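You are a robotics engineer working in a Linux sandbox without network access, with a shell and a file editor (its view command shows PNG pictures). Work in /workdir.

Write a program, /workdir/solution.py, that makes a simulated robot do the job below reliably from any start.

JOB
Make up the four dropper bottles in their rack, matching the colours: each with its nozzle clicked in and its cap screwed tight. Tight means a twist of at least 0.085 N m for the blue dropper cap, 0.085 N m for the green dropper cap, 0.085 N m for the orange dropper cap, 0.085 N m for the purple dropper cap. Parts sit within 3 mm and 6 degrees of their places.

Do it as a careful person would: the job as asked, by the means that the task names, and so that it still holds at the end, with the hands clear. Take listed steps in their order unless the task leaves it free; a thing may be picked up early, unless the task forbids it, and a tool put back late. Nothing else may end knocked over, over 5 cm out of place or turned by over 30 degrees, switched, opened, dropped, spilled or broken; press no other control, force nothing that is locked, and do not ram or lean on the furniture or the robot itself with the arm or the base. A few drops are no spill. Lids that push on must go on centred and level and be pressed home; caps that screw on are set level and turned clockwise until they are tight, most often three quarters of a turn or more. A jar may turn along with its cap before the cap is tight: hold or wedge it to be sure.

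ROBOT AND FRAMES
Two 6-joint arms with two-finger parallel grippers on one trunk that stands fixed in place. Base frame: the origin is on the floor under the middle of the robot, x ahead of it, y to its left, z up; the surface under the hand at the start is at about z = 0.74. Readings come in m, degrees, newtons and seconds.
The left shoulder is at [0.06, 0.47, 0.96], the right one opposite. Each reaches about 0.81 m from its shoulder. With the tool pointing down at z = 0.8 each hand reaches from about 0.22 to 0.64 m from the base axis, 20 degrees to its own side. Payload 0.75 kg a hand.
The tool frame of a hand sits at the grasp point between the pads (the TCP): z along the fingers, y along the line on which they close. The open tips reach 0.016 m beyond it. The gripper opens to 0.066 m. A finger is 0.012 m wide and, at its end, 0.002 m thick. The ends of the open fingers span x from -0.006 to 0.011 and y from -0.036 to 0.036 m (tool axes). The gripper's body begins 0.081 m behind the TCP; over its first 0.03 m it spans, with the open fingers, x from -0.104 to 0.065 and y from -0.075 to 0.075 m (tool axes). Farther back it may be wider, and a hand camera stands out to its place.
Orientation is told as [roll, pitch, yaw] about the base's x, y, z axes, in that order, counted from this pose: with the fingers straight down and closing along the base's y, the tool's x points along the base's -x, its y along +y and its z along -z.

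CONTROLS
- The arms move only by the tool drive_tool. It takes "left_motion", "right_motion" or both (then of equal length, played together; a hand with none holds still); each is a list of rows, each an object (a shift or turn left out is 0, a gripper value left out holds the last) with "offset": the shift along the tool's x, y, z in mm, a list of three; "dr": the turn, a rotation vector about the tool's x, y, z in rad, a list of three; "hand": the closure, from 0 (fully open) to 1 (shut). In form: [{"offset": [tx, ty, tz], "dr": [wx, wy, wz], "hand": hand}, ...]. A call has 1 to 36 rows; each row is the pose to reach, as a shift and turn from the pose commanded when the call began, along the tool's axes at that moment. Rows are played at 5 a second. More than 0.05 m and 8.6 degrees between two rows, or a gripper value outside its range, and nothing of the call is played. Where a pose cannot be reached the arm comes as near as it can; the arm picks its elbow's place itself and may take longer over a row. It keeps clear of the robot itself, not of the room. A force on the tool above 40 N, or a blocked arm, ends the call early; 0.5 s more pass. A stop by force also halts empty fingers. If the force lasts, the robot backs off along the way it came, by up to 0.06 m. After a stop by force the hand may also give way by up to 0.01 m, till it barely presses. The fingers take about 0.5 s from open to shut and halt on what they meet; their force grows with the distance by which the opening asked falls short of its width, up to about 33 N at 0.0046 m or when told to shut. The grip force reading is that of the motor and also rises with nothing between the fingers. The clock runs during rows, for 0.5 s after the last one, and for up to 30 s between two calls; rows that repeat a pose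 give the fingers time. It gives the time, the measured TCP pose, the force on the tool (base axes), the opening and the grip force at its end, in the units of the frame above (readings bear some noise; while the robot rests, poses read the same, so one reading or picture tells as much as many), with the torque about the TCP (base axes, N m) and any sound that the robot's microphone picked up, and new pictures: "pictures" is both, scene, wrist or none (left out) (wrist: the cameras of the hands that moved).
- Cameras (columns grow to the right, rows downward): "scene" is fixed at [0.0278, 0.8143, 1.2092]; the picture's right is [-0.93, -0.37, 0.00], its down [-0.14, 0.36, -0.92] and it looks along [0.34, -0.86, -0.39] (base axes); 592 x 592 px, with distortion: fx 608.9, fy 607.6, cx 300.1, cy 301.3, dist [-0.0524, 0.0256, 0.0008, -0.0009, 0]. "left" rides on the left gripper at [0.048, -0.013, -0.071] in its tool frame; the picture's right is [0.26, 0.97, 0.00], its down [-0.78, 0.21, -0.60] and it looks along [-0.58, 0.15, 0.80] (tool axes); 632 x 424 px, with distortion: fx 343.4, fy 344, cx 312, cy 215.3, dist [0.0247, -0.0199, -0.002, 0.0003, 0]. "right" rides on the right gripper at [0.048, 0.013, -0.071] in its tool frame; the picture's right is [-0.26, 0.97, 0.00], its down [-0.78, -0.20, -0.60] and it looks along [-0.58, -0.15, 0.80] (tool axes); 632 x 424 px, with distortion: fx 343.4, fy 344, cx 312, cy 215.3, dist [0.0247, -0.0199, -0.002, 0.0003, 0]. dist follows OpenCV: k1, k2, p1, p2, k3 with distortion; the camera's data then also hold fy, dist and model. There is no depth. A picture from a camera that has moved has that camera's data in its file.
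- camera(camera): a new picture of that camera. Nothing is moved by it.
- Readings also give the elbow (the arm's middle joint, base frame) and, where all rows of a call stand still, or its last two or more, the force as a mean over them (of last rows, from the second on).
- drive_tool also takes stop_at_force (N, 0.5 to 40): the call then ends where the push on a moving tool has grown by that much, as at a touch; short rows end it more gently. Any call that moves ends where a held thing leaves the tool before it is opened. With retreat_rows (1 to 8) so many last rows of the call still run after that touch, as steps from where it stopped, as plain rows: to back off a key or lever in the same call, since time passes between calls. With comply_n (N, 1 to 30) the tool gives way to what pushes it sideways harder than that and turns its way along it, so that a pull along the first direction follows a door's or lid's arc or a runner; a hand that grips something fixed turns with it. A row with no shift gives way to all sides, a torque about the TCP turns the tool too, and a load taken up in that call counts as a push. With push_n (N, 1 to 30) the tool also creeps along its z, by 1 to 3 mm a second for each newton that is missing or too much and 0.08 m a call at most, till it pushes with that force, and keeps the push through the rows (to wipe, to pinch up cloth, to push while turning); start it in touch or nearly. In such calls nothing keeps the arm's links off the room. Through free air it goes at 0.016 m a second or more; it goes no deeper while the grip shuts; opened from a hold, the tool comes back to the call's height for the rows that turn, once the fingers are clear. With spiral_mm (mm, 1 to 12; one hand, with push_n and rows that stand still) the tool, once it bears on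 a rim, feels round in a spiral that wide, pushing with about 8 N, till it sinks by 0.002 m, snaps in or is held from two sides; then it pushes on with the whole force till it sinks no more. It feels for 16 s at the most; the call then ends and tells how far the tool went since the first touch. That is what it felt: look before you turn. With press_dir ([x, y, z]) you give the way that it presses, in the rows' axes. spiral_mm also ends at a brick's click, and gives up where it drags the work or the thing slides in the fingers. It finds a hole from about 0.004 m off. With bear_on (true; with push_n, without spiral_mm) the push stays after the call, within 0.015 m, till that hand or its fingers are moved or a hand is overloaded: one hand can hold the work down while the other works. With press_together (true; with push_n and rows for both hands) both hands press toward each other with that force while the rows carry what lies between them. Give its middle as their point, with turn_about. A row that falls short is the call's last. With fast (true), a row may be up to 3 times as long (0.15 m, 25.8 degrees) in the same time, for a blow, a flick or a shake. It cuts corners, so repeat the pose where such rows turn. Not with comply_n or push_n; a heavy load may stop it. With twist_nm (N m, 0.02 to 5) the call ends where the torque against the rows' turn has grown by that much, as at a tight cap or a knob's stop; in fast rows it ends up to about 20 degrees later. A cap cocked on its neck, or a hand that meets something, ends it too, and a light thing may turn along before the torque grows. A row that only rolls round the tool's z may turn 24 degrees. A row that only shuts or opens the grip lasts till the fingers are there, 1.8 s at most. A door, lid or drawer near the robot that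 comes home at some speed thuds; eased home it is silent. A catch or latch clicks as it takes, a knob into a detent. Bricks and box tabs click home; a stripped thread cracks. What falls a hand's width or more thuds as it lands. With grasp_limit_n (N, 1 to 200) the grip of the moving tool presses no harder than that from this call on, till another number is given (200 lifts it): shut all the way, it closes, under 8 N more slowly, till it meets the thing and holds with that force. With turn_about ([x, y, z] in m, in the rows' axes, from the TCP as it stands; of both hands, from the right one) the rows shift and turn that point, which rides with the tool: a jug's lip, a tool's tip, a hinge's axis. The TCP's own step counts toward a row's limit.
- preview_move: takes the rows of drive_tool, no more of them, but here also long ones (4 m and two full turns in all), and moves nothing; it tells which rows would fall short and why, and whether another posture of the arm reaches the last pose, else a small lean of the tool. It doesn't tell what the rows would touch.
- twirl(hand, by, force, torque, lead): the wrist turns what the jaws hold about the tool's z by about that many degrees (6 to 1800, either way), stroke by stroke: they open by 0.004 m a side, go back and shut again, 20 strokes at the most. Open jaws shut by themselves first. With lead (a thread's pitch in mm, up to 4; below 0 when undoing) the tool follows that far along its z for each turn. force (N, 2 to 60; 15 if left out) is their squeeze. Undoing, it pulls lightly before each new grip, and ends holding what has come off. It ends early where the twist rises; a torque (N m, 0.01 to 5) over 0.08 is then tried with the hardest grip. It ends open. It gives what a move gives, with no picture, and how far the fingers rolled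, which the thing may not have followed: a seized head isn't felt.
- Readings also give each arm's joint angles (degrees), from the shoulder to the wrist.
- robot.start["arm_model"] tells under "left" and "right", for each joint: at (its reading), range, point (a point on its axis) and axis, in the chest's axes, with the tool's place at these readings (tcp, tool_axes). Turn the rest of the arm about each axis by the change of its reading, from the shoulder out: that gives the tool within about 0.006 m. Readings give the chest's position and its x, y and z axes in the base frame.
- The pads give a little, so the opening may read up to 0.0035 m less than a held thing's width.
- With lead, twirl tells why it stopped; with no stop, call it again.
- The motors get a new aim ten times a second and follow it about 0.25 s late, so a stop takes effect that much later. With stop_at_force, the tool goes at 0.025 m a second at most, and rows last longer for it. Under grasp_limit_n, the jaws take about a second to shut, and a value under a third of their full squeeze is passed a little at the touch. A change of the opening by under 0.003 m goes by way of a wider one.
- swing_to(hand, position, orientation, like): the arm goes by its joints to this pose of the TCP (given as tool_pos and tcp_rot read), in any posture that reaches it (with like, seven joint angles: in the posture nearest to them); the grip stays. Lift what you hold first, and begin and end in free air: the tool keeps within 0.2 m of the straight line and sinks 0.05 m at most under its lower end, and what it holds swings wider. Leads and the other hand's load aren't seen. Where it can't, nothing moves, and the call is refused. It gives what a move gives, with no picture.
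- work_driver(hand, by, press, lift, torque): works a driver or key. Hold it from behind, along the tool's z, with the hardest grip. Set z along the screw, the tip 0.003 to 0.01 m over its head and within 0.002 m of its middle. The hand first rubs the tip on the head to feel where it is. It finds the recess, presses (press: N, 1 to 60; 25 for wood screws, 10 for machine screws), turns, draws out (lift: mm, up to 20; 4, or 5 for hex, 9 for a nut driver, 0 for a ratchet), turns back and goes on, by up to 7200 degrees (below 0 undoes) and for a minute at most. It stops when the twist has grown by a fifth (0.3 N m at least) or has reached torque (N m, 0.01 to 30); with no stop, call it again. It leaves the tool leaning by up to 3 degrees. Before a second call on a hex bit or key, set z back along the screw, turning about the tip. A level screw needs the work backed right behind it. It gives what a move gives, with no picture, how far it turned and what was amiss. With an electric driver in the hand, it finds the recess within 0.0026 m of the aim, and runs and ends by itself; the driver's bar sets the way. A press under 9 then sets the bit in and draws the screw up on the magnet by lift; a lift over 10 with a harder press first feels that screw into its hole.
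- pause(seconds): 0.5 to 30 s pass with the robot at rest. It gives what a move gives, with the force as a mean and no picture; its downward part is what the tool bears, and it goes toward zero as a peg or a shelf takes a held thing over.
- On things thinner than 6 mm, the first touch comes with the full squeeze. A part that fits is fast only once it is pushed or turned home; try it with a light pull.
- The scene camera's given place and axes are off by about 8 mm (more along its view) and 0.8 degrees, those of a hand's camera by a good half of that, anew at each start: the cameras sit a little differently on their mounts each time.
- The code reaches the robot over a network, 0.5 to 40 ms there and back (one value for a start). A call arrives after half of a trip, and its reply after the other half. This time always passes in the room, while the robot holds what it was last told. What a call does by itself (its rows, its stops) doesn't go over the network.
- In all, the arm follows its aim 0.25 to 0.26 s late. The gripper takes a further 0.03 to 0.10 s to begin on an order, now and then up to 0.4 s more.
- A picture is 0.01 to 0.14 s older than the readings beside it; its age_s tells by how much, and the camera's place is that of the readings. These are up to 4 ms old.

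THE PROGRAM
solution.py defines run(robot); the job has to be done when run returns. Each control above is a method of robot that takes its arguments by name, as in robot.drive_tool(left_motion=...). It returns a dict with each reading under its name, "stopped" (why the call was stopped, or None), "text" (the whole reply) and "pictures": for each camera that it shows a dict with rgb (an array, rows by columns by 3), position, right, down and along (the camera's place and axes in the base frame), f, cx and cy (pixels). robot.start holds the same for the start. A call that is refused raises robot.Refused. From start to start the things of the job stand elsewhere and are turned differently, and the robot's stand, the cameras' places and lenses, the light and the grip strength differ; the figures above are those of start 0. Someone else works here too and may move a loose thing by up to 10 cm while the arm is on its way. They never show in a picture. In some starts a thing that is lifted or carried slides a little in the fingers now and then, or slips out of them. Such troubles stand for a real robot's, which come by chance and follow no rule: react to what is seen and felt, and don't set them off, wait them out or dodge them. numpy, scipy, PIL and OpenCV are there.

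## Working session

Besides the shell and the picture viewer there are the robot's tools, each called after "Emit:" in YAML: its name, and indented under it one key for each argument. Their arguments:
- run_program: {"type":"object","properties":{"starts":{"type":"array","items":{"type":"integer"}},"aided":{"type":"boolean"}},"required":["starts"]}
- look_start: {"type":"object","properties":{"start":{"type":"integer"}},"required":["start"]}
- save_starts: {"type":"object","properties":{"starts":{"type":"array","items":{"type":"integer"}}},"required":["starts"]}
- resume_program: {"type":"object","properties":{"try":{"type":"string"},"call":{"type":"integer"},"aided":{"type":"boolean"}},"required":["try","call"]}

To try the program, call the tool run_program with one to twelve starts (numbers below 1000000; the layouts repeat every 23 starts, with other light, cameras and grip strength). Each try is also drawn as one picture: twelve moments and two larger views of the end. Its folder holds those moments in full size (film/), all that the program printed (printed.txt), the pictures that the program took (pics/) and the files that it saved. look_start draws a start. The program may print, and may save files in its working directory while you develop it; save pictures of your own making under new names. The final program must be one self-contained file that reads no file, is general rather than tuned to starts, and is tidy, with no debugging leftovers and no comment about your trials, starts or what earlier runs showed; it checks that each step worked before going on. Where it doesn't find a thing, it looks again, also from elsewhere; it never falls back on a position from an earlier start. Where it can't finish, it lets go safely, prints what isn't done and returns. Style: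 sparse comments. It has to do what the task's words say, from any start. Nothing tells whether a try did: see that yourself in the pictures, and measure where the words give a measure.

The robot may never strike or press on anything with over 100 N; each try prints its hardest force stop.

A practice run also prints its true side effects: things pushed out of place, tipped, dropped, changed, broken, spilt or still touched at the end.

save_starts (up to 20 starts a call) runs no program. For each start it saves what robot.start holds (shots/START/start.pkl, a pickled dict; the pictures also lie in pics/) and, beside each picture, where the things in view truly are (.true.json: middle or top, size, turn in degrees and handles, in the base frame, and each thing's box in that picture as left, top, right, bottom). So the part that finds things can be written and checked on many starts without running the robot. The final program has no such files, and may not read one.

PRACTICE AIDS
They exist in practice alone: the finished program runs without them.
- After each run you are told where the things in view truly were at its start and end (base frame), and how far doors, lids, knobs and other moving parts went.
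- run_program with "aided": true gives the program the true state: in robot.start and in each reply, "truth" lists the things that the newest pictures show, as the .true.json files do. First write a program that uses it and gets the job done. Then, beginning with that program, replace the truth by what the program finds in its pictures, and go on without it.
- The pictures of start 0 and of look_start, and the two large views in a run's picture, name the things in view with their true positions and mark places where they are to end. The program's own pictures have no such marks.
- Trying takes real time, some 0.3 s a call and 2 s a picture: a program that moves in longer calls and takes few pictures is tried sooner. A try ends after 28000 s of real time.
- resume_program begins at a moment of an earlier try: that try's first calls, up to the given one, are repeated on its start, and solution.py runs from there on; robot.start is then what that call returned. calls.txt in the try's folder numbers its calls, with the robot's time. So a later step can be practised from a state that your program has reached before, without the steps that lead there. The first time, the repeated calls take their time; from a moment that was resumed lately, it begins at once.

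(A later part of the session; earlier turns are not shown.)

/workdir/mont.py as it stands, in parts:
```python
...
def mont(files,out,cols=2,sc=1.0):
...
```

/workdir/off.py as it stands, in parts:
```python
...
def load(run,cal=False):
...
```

View /workdir/v/m.png

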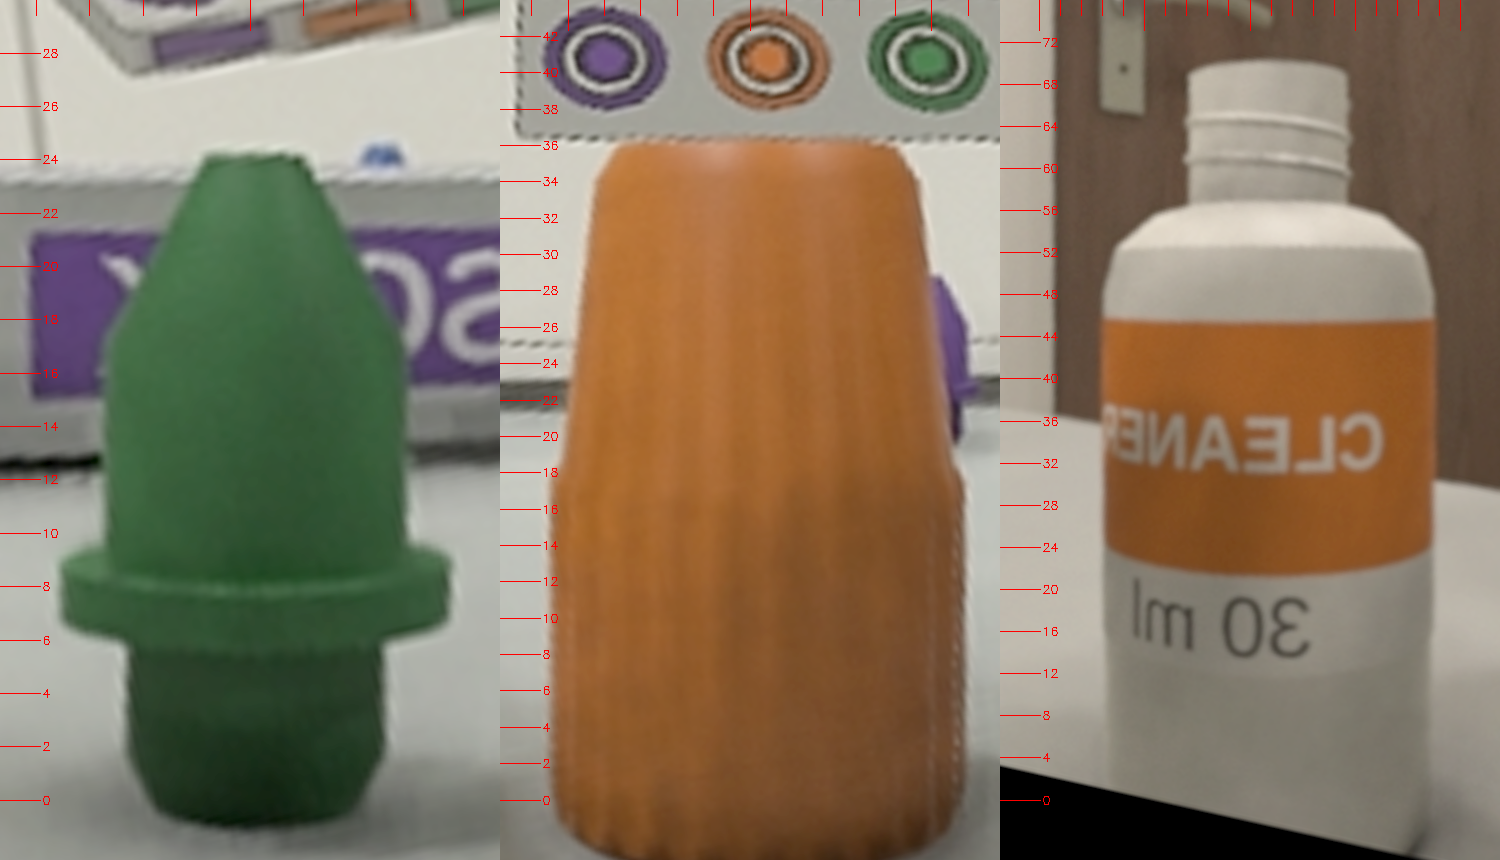

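```bash
cd /workdir; cat src/c_hand.py src/d_view.py src/e_rack.py
```

```text
def block(x0, x1, half_y, z0, z1, *more):
    return [(-1, 0, 0, -x0), (1, 0, 0, x1), (0, 1, 0, half_y), (0, 0, -1, -z0), (0, 0, 1, z1), *more]


class Hand:
    """The hand as convex pieces in tool axes, mirrored in y; each plane is (normal, offset)."""

    def __init__(self, width):
        h = width / 2
        finger = block(-.027, .027, h + .036, -.07, .016, (0, -1, 0, -h), (0, 1, .4, h + .0084),
                       (1, 0, .3, .0108), (-1, 0, .3, .0108))
        pieces = [finger, block(-.033, .028, .076, -.1, -.066), block(.028, .064, .027, -.092, -.066),
                  block(-.042, .022, .026, -.137, -.09), block(-.114, -.03, .024, -.136, -.094, (.4, 0, 1, -.1356)),
                  block(-.025, .025, .025, -.23, -.137)]
        self.starts = np.cumsum([0] + [len(p) for p in pieces[:-1]])
        planes = np.array(sum(pieces, []), float)
        self.planes = planes / np.linalg.norm(planes[:, :3], axis=1)[:, None]
        corners, skin = [], []
        for planes in np.split(self.planes, self.starts[1:]):
            trios = planes[np.array(list(itertools.combinations(range(len(planes)), 3)))]
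            trios = trios[abs(np.linalg.det(trios[:, :, :3])) > 1e-6]
            v = np.linalg.solve(trios[:, :, :3], trios[:, :, 3:])[:, :, 0]
            v = v[(v @ planes[:, :3].T - planes[:, 3]).max(1) < 1e-6]
            v = np.vstack([v, v * [1, -1, 1]])
            corners.append(v)
            on = abs(abs(v * [0, 1, 0]) @ planes[:, :3].T + (v * [1, 0, 1]) @ planes[:, :3].T - planes[:, 3]) < 1e-6
            for i, j in itertools.combinations(range(len(v)), 2):
                across = v[i, 1] * v[j, 1] < 0
                if (on[i] & on[j]).sum() >= 2 and (not across or len(planes) < 9 and abs(v[i] - v[j])[[0, 2]].max() < 1e-6):
                    skin.append(np.linspace(v[i], v[j], int(norm(v[i] - v[j]) / 0.012) + 2))
        self.corners = np.unique(np.vstack(corners).round(4), axis=0)
        self.skin = np.unique(np.vstack(skin).round(4), axis=0)

    def distance(self, p, R, points):
        local = (points - p) @ R
        local[:, 1] = abs(local[:, 1])
        return np.maximum.reduceat(local @ self.planes[:, :3].T - self.planes[:, 3], self.starts, axis=1).min(1)

    def hides(self, eye, points, margin):
        """Whether a finger lies between the camera and each point, all in tool axes."""
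        rays = points - eye
        length = np.linalg.norm(rays, axis=1)[:, None]
        along = eye + (rays / length)[:, None] * np.minimum(np.arange(0.02, 0.125, 0.003), length)[:, :, None]
        along[:, :, 1] = abs(along[:, :, 1])
        planes = self.planes[:self.starts[1]]
        return (along @ planes[:, :3].T - planes[:, 3]).max(2).min(1) < margin


@functools.lru_cache(None)
def hand_of(millimetres):
    return Hand(millimetres / 1000)


def hand(width):
    return hand_of(int(round(width * 1000)))


TABLE = 0.74
HUES = {'blue': 221, 'green': 126, 'orange': 23, 'purple': 267}
CELL, CORNER, GRID = 0.002, np.array([0.14, -0.76]), (360, 790)


def cell_of(p):
    """Row and column in maps of the table."""
    index = np.rint((np.asarray(p)[..., :2] - CORNER) / CELL).astype(int)
    return np.clip(index[..., 0], 0, GRID[0] - 1), np.clip(index[..., 1], 0, GRID[1] - 1)


def disc(radius):
    n = 2 * int(round(radius / CELL)) + 1
    return cv2.getStructuringElement(cv2.MORPH_ELLIPSE, (n, n))


def sample(image, uv):
    return map_coordinates(image, [uv[..., 1], uv[..., 0]], order=1, mode='nearest')


class View:
    """A picture from a hand camera, free of distortion and colour cast."""

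    def __init__(self, arm, pic):
        self.arm, self.hand = arm, hand(arm.width)
        R = rot(rotvec(np.c_[pic['right'], pic['down'], pic['along']])) @ arm.mount_R.T
        self.q = arm.joints_at(pic['position'] - R @ arm.mount_p, R, arm.q)
        self.K = np.array([[pic['f'], 0, pic['cx']], [0, pic['fy'], pic['cy']], [0, 0, 1]])
        rgb = cv2.undistort(np.asarray(pic['rgb'], np.float32), self.K, np.asarray(pic['dist'], float))
        some = rgb[::4, ::4].reshape(-1, 3)
        pale = some[(some.max(1) > 90) & (some.max(1) < 245) & (some.min(1) > 0.7 * some.max(1))]
        if len(pale) > 500:
            arm.casts.append(np.median(pale / pale.mean(1)[:, None], axis=0))
        cast = np.median(arm.casts, axis=0) if arm.casts else np.ones(3)
        r, g, b = cv2.split(np.minimum(rgb / cast, 255 / cast.max()).astype(np.float32))
        self.grey, self.red, self.green = (r + g + b) / 3, r - (g + b) / 2, (g - b) * 0.866
        self.tints = {}
        self.place()

    def place(self):
        self.eye, self.axes = self.arm.camera(self.q)
        self.tcp, self.tool = self.arm.pose(self.q)

    def tint(self, colour):
        """How much of a colour each pixel has, and the mask of that colour."""
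        if colour not in self.tints:
            c, s = float(np.cos(HUES[colour] * DEG)), float(np.sin(HUES[colour] * DEG))
            along, across = c * self.red + s * self.green, c * self.green - s * self.red
            purity = cv2.GaussianBlur(along - 0.2 * self.grey, (0, 0), .7) - 1.5 * abs(cv2.GaussianBlur(across, (0, 0), .7))
            self.tints[colour] = along, (purity > 2.5).astype(np.uint8)
        return self.tints[colour]

    def project(self, points):
        local = (points - self.eye) @ self.axes
        return local[..., :2] / np.maximum(local[..., 2:], 1e-3) * self.K[[0, 1], [0, 1]] + self.K[:2, 2]

    def rays(self, uv):
        """In camera axes."""
        return np.c_[(uv - self.K[:2, 2]) / self.K[[0, 1], [0, 1]], np.ones(len(uv))]

    def onto(self, rays, z):
        way = rays @ self.axes.T
        return self.eye + way * ((z - self.eye[2]) / np.minimum(way[:, 2], -1e-6))[:, None]

    def sees(self, points, margin=0.002):
        uv = self.project(points)
        inside = np.all((uv > 5) & (uv < np.array(self.grey.shape[::-1]) - 6), axis=1)
        return inside & ~self.hand.hides(self.arm.cam_p, (points - self.tcp) @ self.tool, margin)

    def from_above(self, image, z):
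        """The image as a map of the plane at this height."""
        H = self.K @ self.axes.T @ np.c_[[0, CELL, 0], [CELL, 0, 0], np.r_[CORNER, z] - self.eye]
        flat = cv2.warpPerspective(image.astype(np.float32), H, GRID[::-1], flags=cv2.INTER_LINEAR | cv2.WARP_INVERSE_MAP)
        return flat * (H[2, 0] * np.arange(GRID[1]) + H[2, 1] * np.arange(GRID[0])[:, None] + H[2, 2] > 0)

    def edges(self, colour, uv, outward, reach):
        """Offsets along the normals to where a colour (or, for None, darkness) ends; nan where it does not."""
        steps = np.arange(-reach - 2.5, reach + 2.51, 0.5)
        line = uv[:, None] + outward[:, None] * steps[:, None]
        image, mask = self.tint(colour) if colour else (-self.grey, None)
        profile = sample(image, line)
        fall = profile[:, :-2] - profile[:, 2:]
        middle = fall[:, 4:-4]
        valid = (middle >= fall[:, 3:-5]) & (middle >= fall[:, 5:-3])
        inner, outer = profile[:, 1:-9], profile[:, 9:-1]
        if colour:
            valid &= (sample(mask.astype(np.float32), line)[:, 1:-9] > 0.3) & (outer < 0.55 * inner) & (inner - outer > 5)
        else:
            valid &= inner - outer > 0.15 * -outer
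        best = np.argmax(valid * middle / (1 + (steps[5:-5] / reach) ** 2), axis=1)
        rows = np.arange(len(uv))
        near = np.clip(fall[rows[:, None], best[:, None] + np.arange(9)], 0, None) ** 2
        offset = steps[5:-5][best] + near @ (np.arange(-4, 5) * 0.5) / (near.sum(1) + 1e-9)
        return np.where(valid[rows, best], offset, np.nan)


def normals(view, points, tangents, outward):
    """Image points of a curve and their normals toward the outward side."""
    uv = view.project(points)
    n = (view.project(points + 1e-4 * tangents) - uv) @ [[0, 1], [-1, 0]]
    n *= np.sign((n * (view.project(points + 1e-4 * outward) - uv)).sum(1))[:, None]
    return uv, n / (np.linalg.norm(n, axis=1)[:, None] + 1e-12)


RACK_SIZE, RACK_TOP, WELL_FLOOR = np.array([0.236, 0.064]), TABLE + 0.022, TABLE + 0.006
RING, WELLS = 0.0214, dict(zip(HUES, 0.058 * np.arange(-1.5, 2)))


def well(rack, colour, z=RACK_TOP):
    """The rack's pose is (x, y, yaw)."""
    return np.r_[rack[:2], z] + heading(rack[2]) * WELLS[colour]


def spot_rack(view):
    """The best row of coloured rings in a view: score, rack pose and ring centres."""
    r = np.hypot(*np.mgrid[-14:15, -14:15]) * CELL
    band, rim = (r > RING - 0.004) & (r < RING), (r > RING + 0.003) & (r < RING + 0.0066)
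    kernel = band / band.sum() - rim / rim.sum()
    peaks = {}
    for colour in HUES:
        fit = cv2.filter2D(view.from_above(view.tint(colour)[1], RACK_TOP), -1, kernel)
        cells = np.argwhere((fit > 0.25) & (fit == cv2.dilate(fit, disc(0.012))))
        peaks[colour] = sorted(((fit[tuple(c)], np.r_[CORNER + c * CELL, RACK_TOP]) for c in cells), key=lambda p: -p[0])[:8]
    best = 0, None, {}
    for first, second in itertools.combinations(HUES, 2):
        for (_, a), (_, b) in itertools.product(peaks[first], peaks[second]):
            step = (b - a) / (WELLS[second] - WELLS[first])
            if abs(norm(step) - 1) > 0.15:
                continue
            middle = a - step * WELLS[first]
            rings = {c: next(((s, p) for s, p in peaks[c] if norm(p - middle - step * WELLS[c]) < 0.007), None) for c in HUES}
            score = sum(ring[0] for ring in rings.values() if ring)
            if score > best[0]:
                best = score, np.r_[middle[:2], bearing(step)], {c: ring[1] for c, ring in rings.items() if ring}
    return best


def ring_rays(view, colour, centre):
    """Rays to the outer edge of a ring that lies near the centre."""
    out = circle(32)
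    scale = view.K[0, 0] / norm(centre - view.eye)
    shape = np.c_[np.ones(32), out[:, :2], out[:, 0] ** 2 - out[:, 1] ** 2, 2 * out[:, 0] * out[:, 1]]
    seen, radius = view.sees(centre + out * RING), np.full(32, RING)
    for reach in (0.005, 0.0025):
        uv, n = normals(view, centre + out * radius[:, None], np.cross(UP, out), out)
        offset = view.edges(colour, uv, n, np.ceil(max(2, reach * scale)))
        good = seen & np.isfinite(offset)
        rays = view.rays(uv + n * np.nan_to_num(offset)[:, None])
        found = np.linalg.norm(view.onto(rays, RACK_TOP) - centre, axis=1) - RING
        weight = good * 1.
        for _ in range(6):
            fit = np.linalg.solve(shape.T * weight @ shape + np.diag([.3, .01, .01, .3, .3]), shape.T * weight @ found)
            weight = good / (1 + ((found - shape @ fit) * scale / 0.6) ** 2)
        radius = RING + shape @ fit
    return rays[weight > 0.4] if (weight > 0.4).sum() >= 10 else rays[:0]


def ring_misses(view, rings, rack):
    """In pixels."""
    points = view.onto(np.vstack(list(rings.values())), RACK_TOP)
    centres = np.repeat([well(rack, c) for c in rings], [len(r) for r in rings.values()], axis=0)
    return (np.linalg.norm(points - centres, axis=1) - RING) * view.K[0, 0] / np.linalg.norm(points - view.eye, axis=1)


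def sight_rack(views, within):
    """The rack's rough pose and the ring edges of those views that agree on it."""
    spots = [(view, *spot_rack(view)) for view in views]
    spots = [s for s in spots if s[1] > 0.9]
    agree = lambda a, b: norm((a[2] - b[2])[:2]) < within and abs(wrap(a[2][2] - b[2][2])) < 4 * within + 0.03
    if not spots:
        return None, []
    best = max(spots, key=lambda a: sum(b[1] ** 3 for b in spots if agree(a, b)) + 0.1 * a[1])
    sights = [(s[0], {c: ring_rays(s[0], c, p) for c, p in s[3].items()}) for s in spots if agree(s, best)]
    return best[2], [(view, rings) for view, rings in sights if sum(len(r) > 0 for r in rings.values()) >= 2]


def calibrate(arms, sights, rack):
    """Fit both arms' errors and the rack's pose to the rings. Returns that pose and each view's miss."""
    spread = np.r_[np.array([1, 1, 1, 2.5, 1.5, 2.5]) * DEG, .004, .004, .006, [.3 * DEG] * 2, [.005] * 3, [.4 * DEG] * 3]

    def misses(x):
        for arm, errors in zip(arms, x[3:].reshape(2, -1)):
            arm.set_errors(errors * spread)
        for view, _ in sights:
            view.place()
        return [ring_misses(view, rings, rack + x[:3] * 0.01) for view, rings in sights]

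    x, weights = np.r_[np.zeros(3), arms[0].errors / spread, arms[1].errors / spread], np.ones(len(sights))
    for _ in range(3):
        x = least_squares(lambda x: np.concatenate([w * m for w, m in zip(weights, misses(x))] + [x[3:]]), x,
                          diff_step=None, max_nfev=12, xtol=1e-4).x
        rms = np.array([np.sqrt(np.mean(m ** 2)) for m in misses(x)])
        weights = 1 / np.sqrt(1 + (rms / (2 * np.median(rms))) ** 4)
    return rack + x[:3] * 0.01, rms
```

```bash
cd /workdir; cat src/h_world.py src/j_job.py dev/dbg.py dev/f1.py off.py tab.py mont.py; cat mk.sh; ls runs old/src1
```

```text
class World:
    """What is known of the table, and how much room the arms have over it."""

    def __init__(self, arms):
        self.arms, self.parts, self.rack = arms, {}, None
        x = CORNER[0] + CELL * np.indices(GRID)[0]
        self.ground = self.heights = np.where(x < 0.6, TABLE + 0.11, TABLE + 0.28)

    def other(self, arm):
        return self.arms[arm is self.arms[0]]

    def room(self, arm, width=None, skip=(), beside=None):
        """A function from joint angles to the least gap round the arm and its load."""
        shape, other = hand(arm.width if width is None else width), self.other(arm)
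        q, other_width = beside or (other.q, other.width)
        other_elbow, other_wrist, other_p, other_R = other.links(q)
        other_shape = hand(other_width)
        other_skin = other_p + other_shape.skin @ other_R.T
        limb = np.c_[np.r_[np.linspace(other.shoulder, other_elbow, 6), np.linspace(other_elbow, other_wrist, 9)], [0.042] * 15]
        balls = np.vstack([limb] + [part.balls() for part in self.parts.values() if part not in skip and part.arm is None])

        def gap(q):
            elbow, wrist, p, R = arm.links(q)
            skin = p + shape.skin @ R.T
            own = np.c_[np.linspace(elbow, wrist, 9), [0.042] * 9]
            if arm.held and arm.held not in skip:
                own = np.vstack([own, arm.held.balls(p, R)])
            gaps = [skin[:, 2] - self.heights[cell_of(skin)], own[:, 2] - own[:, 3] - self.heights[cell_of(own)],
                    shape.distance(p, R, balls[:, :3]) - balls[:, 3],
                    np.linalg.norm(own[:, None, :3] - balls[:, :3], axis=2) - own[:, 3:] - balls[:, 3]]
            if norm(p - other_p) < 0.5:
                gaps += [shape.distance(p, R, other_skin), other_shape.distance(other_p, other_R, skin),
                         other_shape.distance(other_p, other_R, own[:, :3]) - own[:, 3]]
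            return min(g.min() for g in gaps)

        return gap

    def route(self, arm, goal):
        """Stops of a clear way in joint space, raised as little as will do."""
        gap = self.room(arm)
        ends = [(arm.pose(q)[0], gap(q)) for q in (arm.q, goal)]

        def clear(a, b):
            for q in np.linspace(a, b, int(abs((b - a) * [2, 2, 2, 1, 1, .6]).max() / (4 * DEG)) + 2):
                p = arm.pose(q)[0]
                if gap(q) < min([0.02] + [g - 0.002 + 0.1 * norm(p - end) for end, g in ends]):
                    return False
            return True

        for lifts in sorted(itertools.product((0, 7, 15, 27), repeat=2), key=sum):
            a, b = [np.maximum(q - [0, lift * DEG, 0, 0, 0, 0], np.minimum(LOW, q)) for q, lift in zip((arm.q, goal), lifts)]
            for middle in ([], [np.r_[a[:3], b[3:]]], [np.r_[b[:3], a[3:]]], [np.r_[a[0], REST[1:]], np.r_[b[0], REST[1:]]]):
                stops = [arm.q] + [a] * (lifts[0] > 0) + middle + [b] * (lifts[1] > 0) + [goal]
                if (not middle or min(lifts) > 7) and all(clear(*leg) for leg in zip(stops, stops[1:])):
                    return stops[1:]
        raise Fault('no clear way for the %s arm' % arm.name)


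REST = np.array([0, -25, 110, 0, 92, 0]) * DEG
# Inward azimuth, radius, height, tilt and spin of the tool.
SURVEY = [(-15, .22, 1.08, -12, -10), (25, .22, 1.10, -12, 10), (55, .30, 1.10, -12, 25), (72, .45, 1.08, -8, 60),
          (42, .46, 1.02, 5, 10), (12, .42, 1.02, 5, 30), (-12, .42, 1.02, 0, -35)]
SIGHT = unit([-0.25, 0, 1])


class Job:
    def __init__(self, robot):
        self.robot = robot
        self.arms = [Arm(self, 'left'), Arm(self, 'right')]
        self.world = World(self.arms)
        self.sounds = ''

    def call(self, control, **arguments):
        reply = getattr(self.robot, control)(**arguments)
        if 'left_tool_pos' in reply:
            for arm in self.arms:
                arm.read(reply)
        self.sounds += str(reply.get('heard') or '')
        return reply

    def look(self, arm):
        return View(arm, self.call('camera', camera=arm.name)['pictures'][arm.name])

    def travel(self, arm, goal):
        for stop in self.world.route(arm, goal):
            start = arm.q
            for q in np.linspace(start, stop, int(abs(stop - start)[:5].max() / (50 * DEG)) + 2)[1:]:
                arm.swing(q)

    def park(self, arm):
        rest = REST + [arm.side * 15 * DEG, 0, 0, 0, 0, 0]
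        if abs(arm.q - rest).max() > 3 * DEG:
            self.travel(arm, rest)

    def sweep(self, arm, shift=0):
        views = []
        for azimuth, radius, z, tilt, spin in SURVEY:
            azimuth = -arm.side * (azimuth + shift) * DEG
            q = arm.solve(np.r_[arm.shoulder[:2], z] + heading(azimuth) * radius, tool(azimuth, tilt * DEG, arm.side * spin * DEG))
            if q is not None and self.world.room(arm)(q) > 0.02:
                self.travel(arm, q)
                views.append(self.look(arm))
        return views

    def aim_camera(self, arm, target, R, distance):
        return arm.solve(target - R @ (arm.cam_p + unit(SIGHT - [0, 6 * arm.cam_p[1], 0]) * distance), R)

    def circle_rack(self, arm, rack, count):
        """Views of the rack in postures as unlike as can be."""
        target, gap = np.r_[rack[:2], RACK_TOP], self.world.room(arm)
        poses = [self.aim_camera(arm, target, tool(arm.facing(target) + a * DEG, tilt * DEG, spin * DEG), distance)
                 for a, tilt, spin, distance in itertools.product((-50, -25, 0, 25, 50), (-15, 10, 25, 42), range(-150, 151, 50), (.23, .32))]
        poses = [q for q in poses if q is not None and gap(q) > 0.025 and unit(target - arm.camera(q)[0])[2] < -0.68]
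        chosen, views = [arm.q], []
        while len(chosen) <= min(count, len(poses)):
            chosen.append(max(poses, key=lambda q: min(norm((q - c) * [3, 2, 1.5, 1, 1, .5]) for c in chosen)))
        chosen.pop(0)
        while chosen:
            self.travel(arm, chosen.pop(int(np.argmin([norm(q - arm.q) for q in chosen]))))
            views.append(self.look(arm))
        return views


import pickle, time, traceback
np.set_printoptions(precision=2,suppress=True,linewidth=200)
OUT=open('out.txt','w')
def P(*a): print(*a,file=OUT,flush=True)
class DJob(Job):
    def __init__(s,robot):
        s.T={}; s.n=0; s.LOG=[]; s.PICS=[]; s.truth(robot.start); s.r=robot.start; s.t0=time.time(); super().__init__(robot)
    def truth(s,r):
        for t in r.get('truth') or []: s.T[t['name'].replace(' dropper','')]=t
    def call(s,what,**kw):
        pre=[(a.aim.copy(),a.q.copy(),a.way.copy(),a.synced) for a in s.arms]
        r=super().call(what,**kw); s.n+=1; s.r=r; s.truth(r)
        s.LOG.append((what,kw,{k:v for k,v in r.items() if k not in('pictures','text')},pre,[a.q.copy() for a in s.arms]))
        if r.get('stopped') or r.get('heard'): P('   !',s.n,what,r.get('stopped'),r.get('heard'))
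        return r
    def look(s,arm):
        pic=s.call('camera',camera=arm.name)['pictures'][arm.name]; s.PICS.append((s.n,arm.name,pic,arm.q.copy(),arm.width,dict(s.T),arm.errors.copy()))
        v=View(arm,pic); v.n=s.n; return v
    def dump(s):
        pickle.dump(dict(start=s.robot.start,pics=s.PICS,log=s.LOG,T=s.T),open('data.pkl','wb')); P('real %.0f cpu %.0f'%(time.time()-s.t0,time.process_time()))
def run(robot):
    J=DJob(robot)
    try:
        L,R=J.arms
        for a in sorted(J.arms,key=lambda a:-abs(a.pose()[0][1])): J.park(a)
        V=J.sweep(L); J.park(L); V+=J.sweep(R)
        rack,S=sight_rack(V,0.06); P(rack,len(S))
        V+=J.circle_rack(R,rack,9); J.park(R); V+=J.circle_rack(L,rack,9)
        rack,S=sight_rack(V,0.07); rack,rms=calibrate(J.arms,S,rack); P(rack,len(S),rms)
    finally: J.dump()
import types,pickle,glob
exec(''.join(open(f).read() for f in sorted(glob.glob('/workdir/src/*.py'))))
np.set_printoptions(precision=2,suppress=True,linewidth=170)
st=pickle.load(open('/workdir/shots/4/start.pkl','rb'))
job=types.SimpleNamespace(robot=types.SimpleNamespace(start=st)); L,Rr=Arm(job,'left'),Arm(job,'right')
def load(run,cal=False):
    D=pickle.load(open(run+'/data.pkl','rb')); job=types.SimpleNamespace(robot=types.SimpleNamespace(start=D['start']))
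    A=[Arm(job,'left'),Arm(job,'right')]; V=[]
    for n,name,pic,q,w,T,err in D['pics']:
        a=A[name=='right']; a.q,a.width=q,w
        if cal: a.set_errors(err)
        v=View(a,pic); v.n=n; v.T=T; v.rgb=cv2.undistort(pic['rgb'],v.K,np.asarray(pic['dist'],float)); V.append(v)
        k=n-2
        while k>0 and D['log'][k][0]=='camera': k-=1
        v.way=np.sign(D['log'][k][4][name=='right']-D['log'][k][3][name=='right'][1]); v.age=pic['age_s']
    return D,A,V
import json,glob,pickle,numpy as np
def truth(s):
    T={}
    for c in ['scene','left','right']:
        for t in json.load(open(f'shots/{s}/pics/000_{c}.true.json'))['things']:
            n=t['name']
            if n=='job tray': n+= 'L' if t['centre'][1]>0 else 'R'
            T[n]=t
    return T
if __name__=='__main__':
  for s in range(30):
    T=truth(s)
    r=T.get('dropper rack'); l=T.get('leaflet',{'centre':None,'yaw':None})
    print(s,len(T),'rack',r['centre'],r['yaw'],r['size'],'leaf',l['centre'],l['yaw'], 'tilted',[(n,t['tilt'],t['centre'],t['size']) for n,t in T.items() if t['tilt']>0], [n for n in T if 'dropper' not in n and 'tray' not in n and n!='leaflet'])
  for kind in ['bottle','nozzle','cap']:
    P=np.array([t['centre'] for s in range(23) for n,t in truth(s).items() if n.endswith(kind)])
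    print(kind,P.min(0),P.max(0),len(P), sorted(set(P[:,2])))
  import itertools
  for s in range(23):
    T=truth(s); it=[(n,np.array(t['centre'][:2])) for n,t in T.items() if n.split()[-1] in('bottle','nozzle','cap')]
    print(s,sorted((round(np.linalg.norm(a[1]-b[1]),3),a[0].split()[-1],b[0].split()[-1]) for a,b in itertools.combinations(it,2))[:2])
import sys,cv2,numpy as np
def mont(files,out,cols=2,sc=1.0):
    ims=[cv2.imread(f) if isinstance(f,str) else f for f in files]
    h=max(i.shape[0] for i in ims); w=max(i.shape[1] for i in ims)
    ims=[cv2.copyMakeBorder(i,0,h-i.shape[0],0,w-i.shape[1],cv2.BORDER_CONSTANT) for i in ims]
    for i,f in zip(ims,files):
        if isinstance(f,str): cv2.putText(i,f.split('/')[-1][:-4],(3,14),0,.5,(0,255,255),1)
    while len(ims)%cols: ims.append(ims[0]*0)
    m=np.vstack([np.hstack(ims[i:i+cols]) for i in range(0,len(ims),cols)])
    if sc!=1: m=cv2.resize(m,None,fx=sc,fy=sc,interpolation=cv2.INTER_AREA if sc<1 else cv2.INTER_CUBIC)
    cv2.imwrite(out,m)
if __name__=='__main__':
    mont(sys.argv[4:],sys.argv[1],int(sys.argv[2]),float(sys.argv[3]))
PAL=[(200,0,0),(0,150,0),(0,0,220),(0,150,200),(160,0,160),(120,120,0),(0,0,0),(120,120,120)]
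def plot(series,W=250,H=220,title='',line=False):
    im=np.full((H,W,3),255,np.uint8)
    X=np.concatenate([s[0] for s in series]);Y=np.concatenate([s[1] for s in series])
    x0,x1,y0,y1=X.min(),X.max()+1e-9,Y.min(),Y.max()+1e-9
    P=lambda x,y:(int(10+(x-x0)/(x1-x0)*(W-20)),int(H-20-(y-y0)/(y1-y0)*(H-40)))
    cv2.line(im,P(x0,0),P(x1,0),(200,200,200)); cv2.line(im,P(0,y0),P(0,y1),(200,200,200))
    for k,(x,y) in enumerate(series):
        pts=[P(a,b) for a,b in zip(x,y)]
        for p in pts: cv2.circle(im,p,2,PAL[k%8],-1)
        if line: cv2.polylines(im,[np.array(pts)],False,PAL[k%8])
    cv2.putText(im,f'{title} y[{y0:.2f},{y1:.2f}]',(2,12),0,.4,(0,0,0)); cv2.putText(im,f'x[{x0:.2f},{x1:.2f}]',(2,H-4),0,.4,(0,0,0))
    cv2.rectangle(im,(0,0),(W-1,H-1),(0,0,0))
    return im
cat src/*.py dev/dbg.py dev/$1.py > solution.py
old/src1:
a_kin.py
b_arm.py
c_hand.py

runs:
002_start1
004_start0
005_start0
005_start22
005_start4
006_start4
007_start4
008_start4
009_start4
010_start4
011_start4
012_start4
013_start4
014_start4
015_start4
016_start4
017_start22
018_start12
018_start17
018_start20
018_start3
018_start6
019_start4
```

```bash
cd /workdir; grep -n "def \|lag" old/src1/b_arm.py | head -50; sed -n '/def settle/,/def grip/p' old/src1/b_arm.py; cat > t12.py <<'E'
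from off import *
from mont import mont
D,A,V=load('runs/018_start20')
print(len(V)); print({k:(v['centre'],v['tilt']) for k,v in D['T'].items()})
print(list(D['T'].values())[0])
mont([v.rgb[...,::-1].copy() for v in V[:14]],'v/m.png',4,0.62)
E
python t12.py
```

```text
7:    def __init__(self, job, name):
18:        self.lag = np.array([[-.12, -1.9, -.7, -.15, -.35, -.15], [.12, -.35, .1, .15, .05, .15]]) * DEG
24:    def set_errors(self, e):
30:    def read(self, reply):
41:    def links(self, q):
46:    def pose(self, q=None):
49:    def camera(self, q):
53:    def solve(self, p, R, near=None):
62:    def jacobian(self, q):
67:    def line(self, p, R, q=None, step=0.012):
76:    def send(self, aims, closure=None, **options):
104:    def lose_aim(self):
105:        self.aim, self.synced = self.q + self.lag.mean(0), False
107:    def sync(self, q=None):
109:        aim = (self.q if q is None else q) + self.lag.mean(0)
116:    def follow(self, path, closure=None, **options):
117:        """Lead each joint by the lag that it has in its direction of travel."""
124:            lead = np.where(turned, np.where(way > 0, self.lag[1], self.lag[0]), lead)
132:                self.lag[k, j] += 0.5 * (self.aim[j] - self.q[j] - self.lag[k, j])
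135:    def settle(self, p, R, point=np.zeros(3), across=0.0006, up=0.0015, tries=7):
155:                self.send([self.aim + step + back * np.sign(step) * 0.3 * (self.lag[1] - self.lag[0])])
157:    def grip(self, width, force=200):
    def settle(self, p, R, point=np.zeros(3), across=0.0006, up=0.0015, tries=7):
        """Bring a point of the tool to where it would be at this pose."""
        goal, target = self.solve(p, R, self.q), p + R @ point
        for k in range(tries + 1):
            a, A = self.pose()
            miss = target - a - A @ point
            tilt = rotvec(R @ A.T)
            if goal is None or k == tries or norm(miss[:2]) < across and abs(miss[2]) < up and norm(tilt) < 0.9 * DEG:
                return miss
            if abs(miss[2]) > up or norm(miss[:2]) > 0.003 or norm(tilt) > 0.9 * DEG:
                step = goal - self.q
                step[abs(step) < np.array([.05, .08, .12, .15, .15, .3]) * DEG] = 0
                self.follow([self.q + step])
            else:
                J = self.jacobian(self.q)
                J = (J[:3] + np.cross(J[3:].T, A @ point).T)[:2]
                ease = np.diag([.1, 0, 0, 1, 1, 0])
                step = ease @ J.T @ np.linalg.solve(J @ ease @ J.T + 1e-4 * np.eye(2), miss[:2])
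                back = (np.sign(step) != self.way) & (abs(step) > 0.05 * DEG)
                self.way = np.where(back, np.sign(step), self.way)
                self.send([self.aim + step + back * np.sign(step) * 0.3 * (self.lag[1] - self.lag[0])])

    def grip(self, width, force=200):
32Traceback (most recent call last):
  File "/workdir/t12.py", line 4, in <module>
    print(len(V)); print({k:(v['centre'],v['tilt']) for k,v in D['T'].items()})
                                         ~^^^^^^^^
KeyError: 'tilt'
```

```bash
cd /workdir; cat > t12.py <<'E'
from off import *
from mont import mont
D,A,V=load('runs/018_start20')
print(len(V))
for k,v in D['T'].items(): print(k,{a:b for a,b in v.items() if a not in('name',)})
mont([v.rgb[...,::-1].copy() for v in V[:14]],'v/m.png',4,0.62)
E
python t12.py | cut -c1-230
```

```text
32
dropper rack {'centre': [0.494, -0.061, 0.751], 'size': [0.236, 0.064, 0.022], 'yaw': 178.0, 'tilt': 0, 'foot_top_z': [0.74, 0.762]}
blue bottle {'centre': [0.525, 0.423, 0.778], 'size': [0.03, 0.03, 0.068], 'yaw': 155.0, 'tilt': 0, 'foot_top_z': [0.744, 0.812]}
green bottle {'centre': [0.424, 0.06, 0.774], 'size': [0.03, 0.03, 0.068], 'yaw': -149.0, 'tilt': 0, 'foot_top_z': [0.74, 0.808]}
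orange bottle {'centre': [0.474, 0.173, 0.774], 'size': [0.03, 0.03, 0.068], 'yaw': -76.0, 'tilt': 0, 'foot_top_z': [0.74, 0.808]}
purple bottle {'centre': [0.304, 0.183, 0.774], 'size': [0.03, 0.03, 0.068], 'yaw': 150.0, 'tilt': 0, 'foot_top_z': [0.74, 0.808]}
blue nozzle {'centre': [0.389, 0.131, 0.752], 'size': [0.014, 0.014, 0.024], 'yaw': 46.0, 'tilt': 0, 'foot_top_z': [0.74, 0.764]}
blue cap {'centre': [0.66, -0.163, 0.758], 'size': [0.022, 0.022, 0.036], 'yaw': -13.0, 'tilt': 180, 'foot_top_z': [0.74, 0.776]}
green nozzle {'centre': [0.492, -0.151, 0.75], 'size': [0.014, 0.014, 0.024], 'yaw': 76.0, 'tilt': 101, 'foot_top_z': [0.74, 0.761]}
green cap {'centre': [0.401, 0.227, 0.758], 'size': [0.022, 0.022, 0.036], 'yaw': -129.0, 'tilt': 0, 'foot_top_z': [0.74, 0.776]}
orange nozzle {'centre': [0.314, 0.074, 0.752], 'size': [0.014, 0.014, 0.024], 'yaw': 47.0, 'tilt': 0, 'foot_top_z': [0.74, 0.764]}
orange cap {'centre': [0.511, 0.075, 0.758], 'size': [0.022, 0.022, 0.036], 'yaw': -174.0, 'tilt': 0, 'foot_top_z': [0.74, 0.776]}
purple nozzle {'centre': [0.323, -0.309, 0.752], 'size': [0.014, 0.014, 0.024], 'yaw': 147.0, 'tilt': 0, 'foot_top_z': [0.74, 0.764]}
purple cap {'centre': [0.31, -0.165, 0.758], 'size': [0.022, 0.022, 0.036], 'yaw': -174.0, 'tilt': 0, 'foot_top_z': [0.74, 0.776]}
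job tray {'centre': [0.492, -0.22, 0.748], 'size': [0.2, 0.21, 0.016], 'yaw': -89.0, 'tilt': 0, 'foot_top_z': [0.74, 0.756]}
leaflet {'centre': [0.734, 0.128, 0.873], 'size': [0.42, 0.193, 0.265], 'yaw': -91.0, 'tilt': 0, 'foot_top_z': [0.74, 1.005]}
face cloth {'centre': [0.608, -0.708, 0.759], 'corners': [[0.522, -0.683, 0.744], [0.654, -0.809, 0.743], [0.695, -0.779, 0.761], [0.571, -0.58, 0.743]], 'top_z': 0.788, 'own_corners': [[0.654, -0.809, 0.743], [0.661, -0.672, 0.74
```

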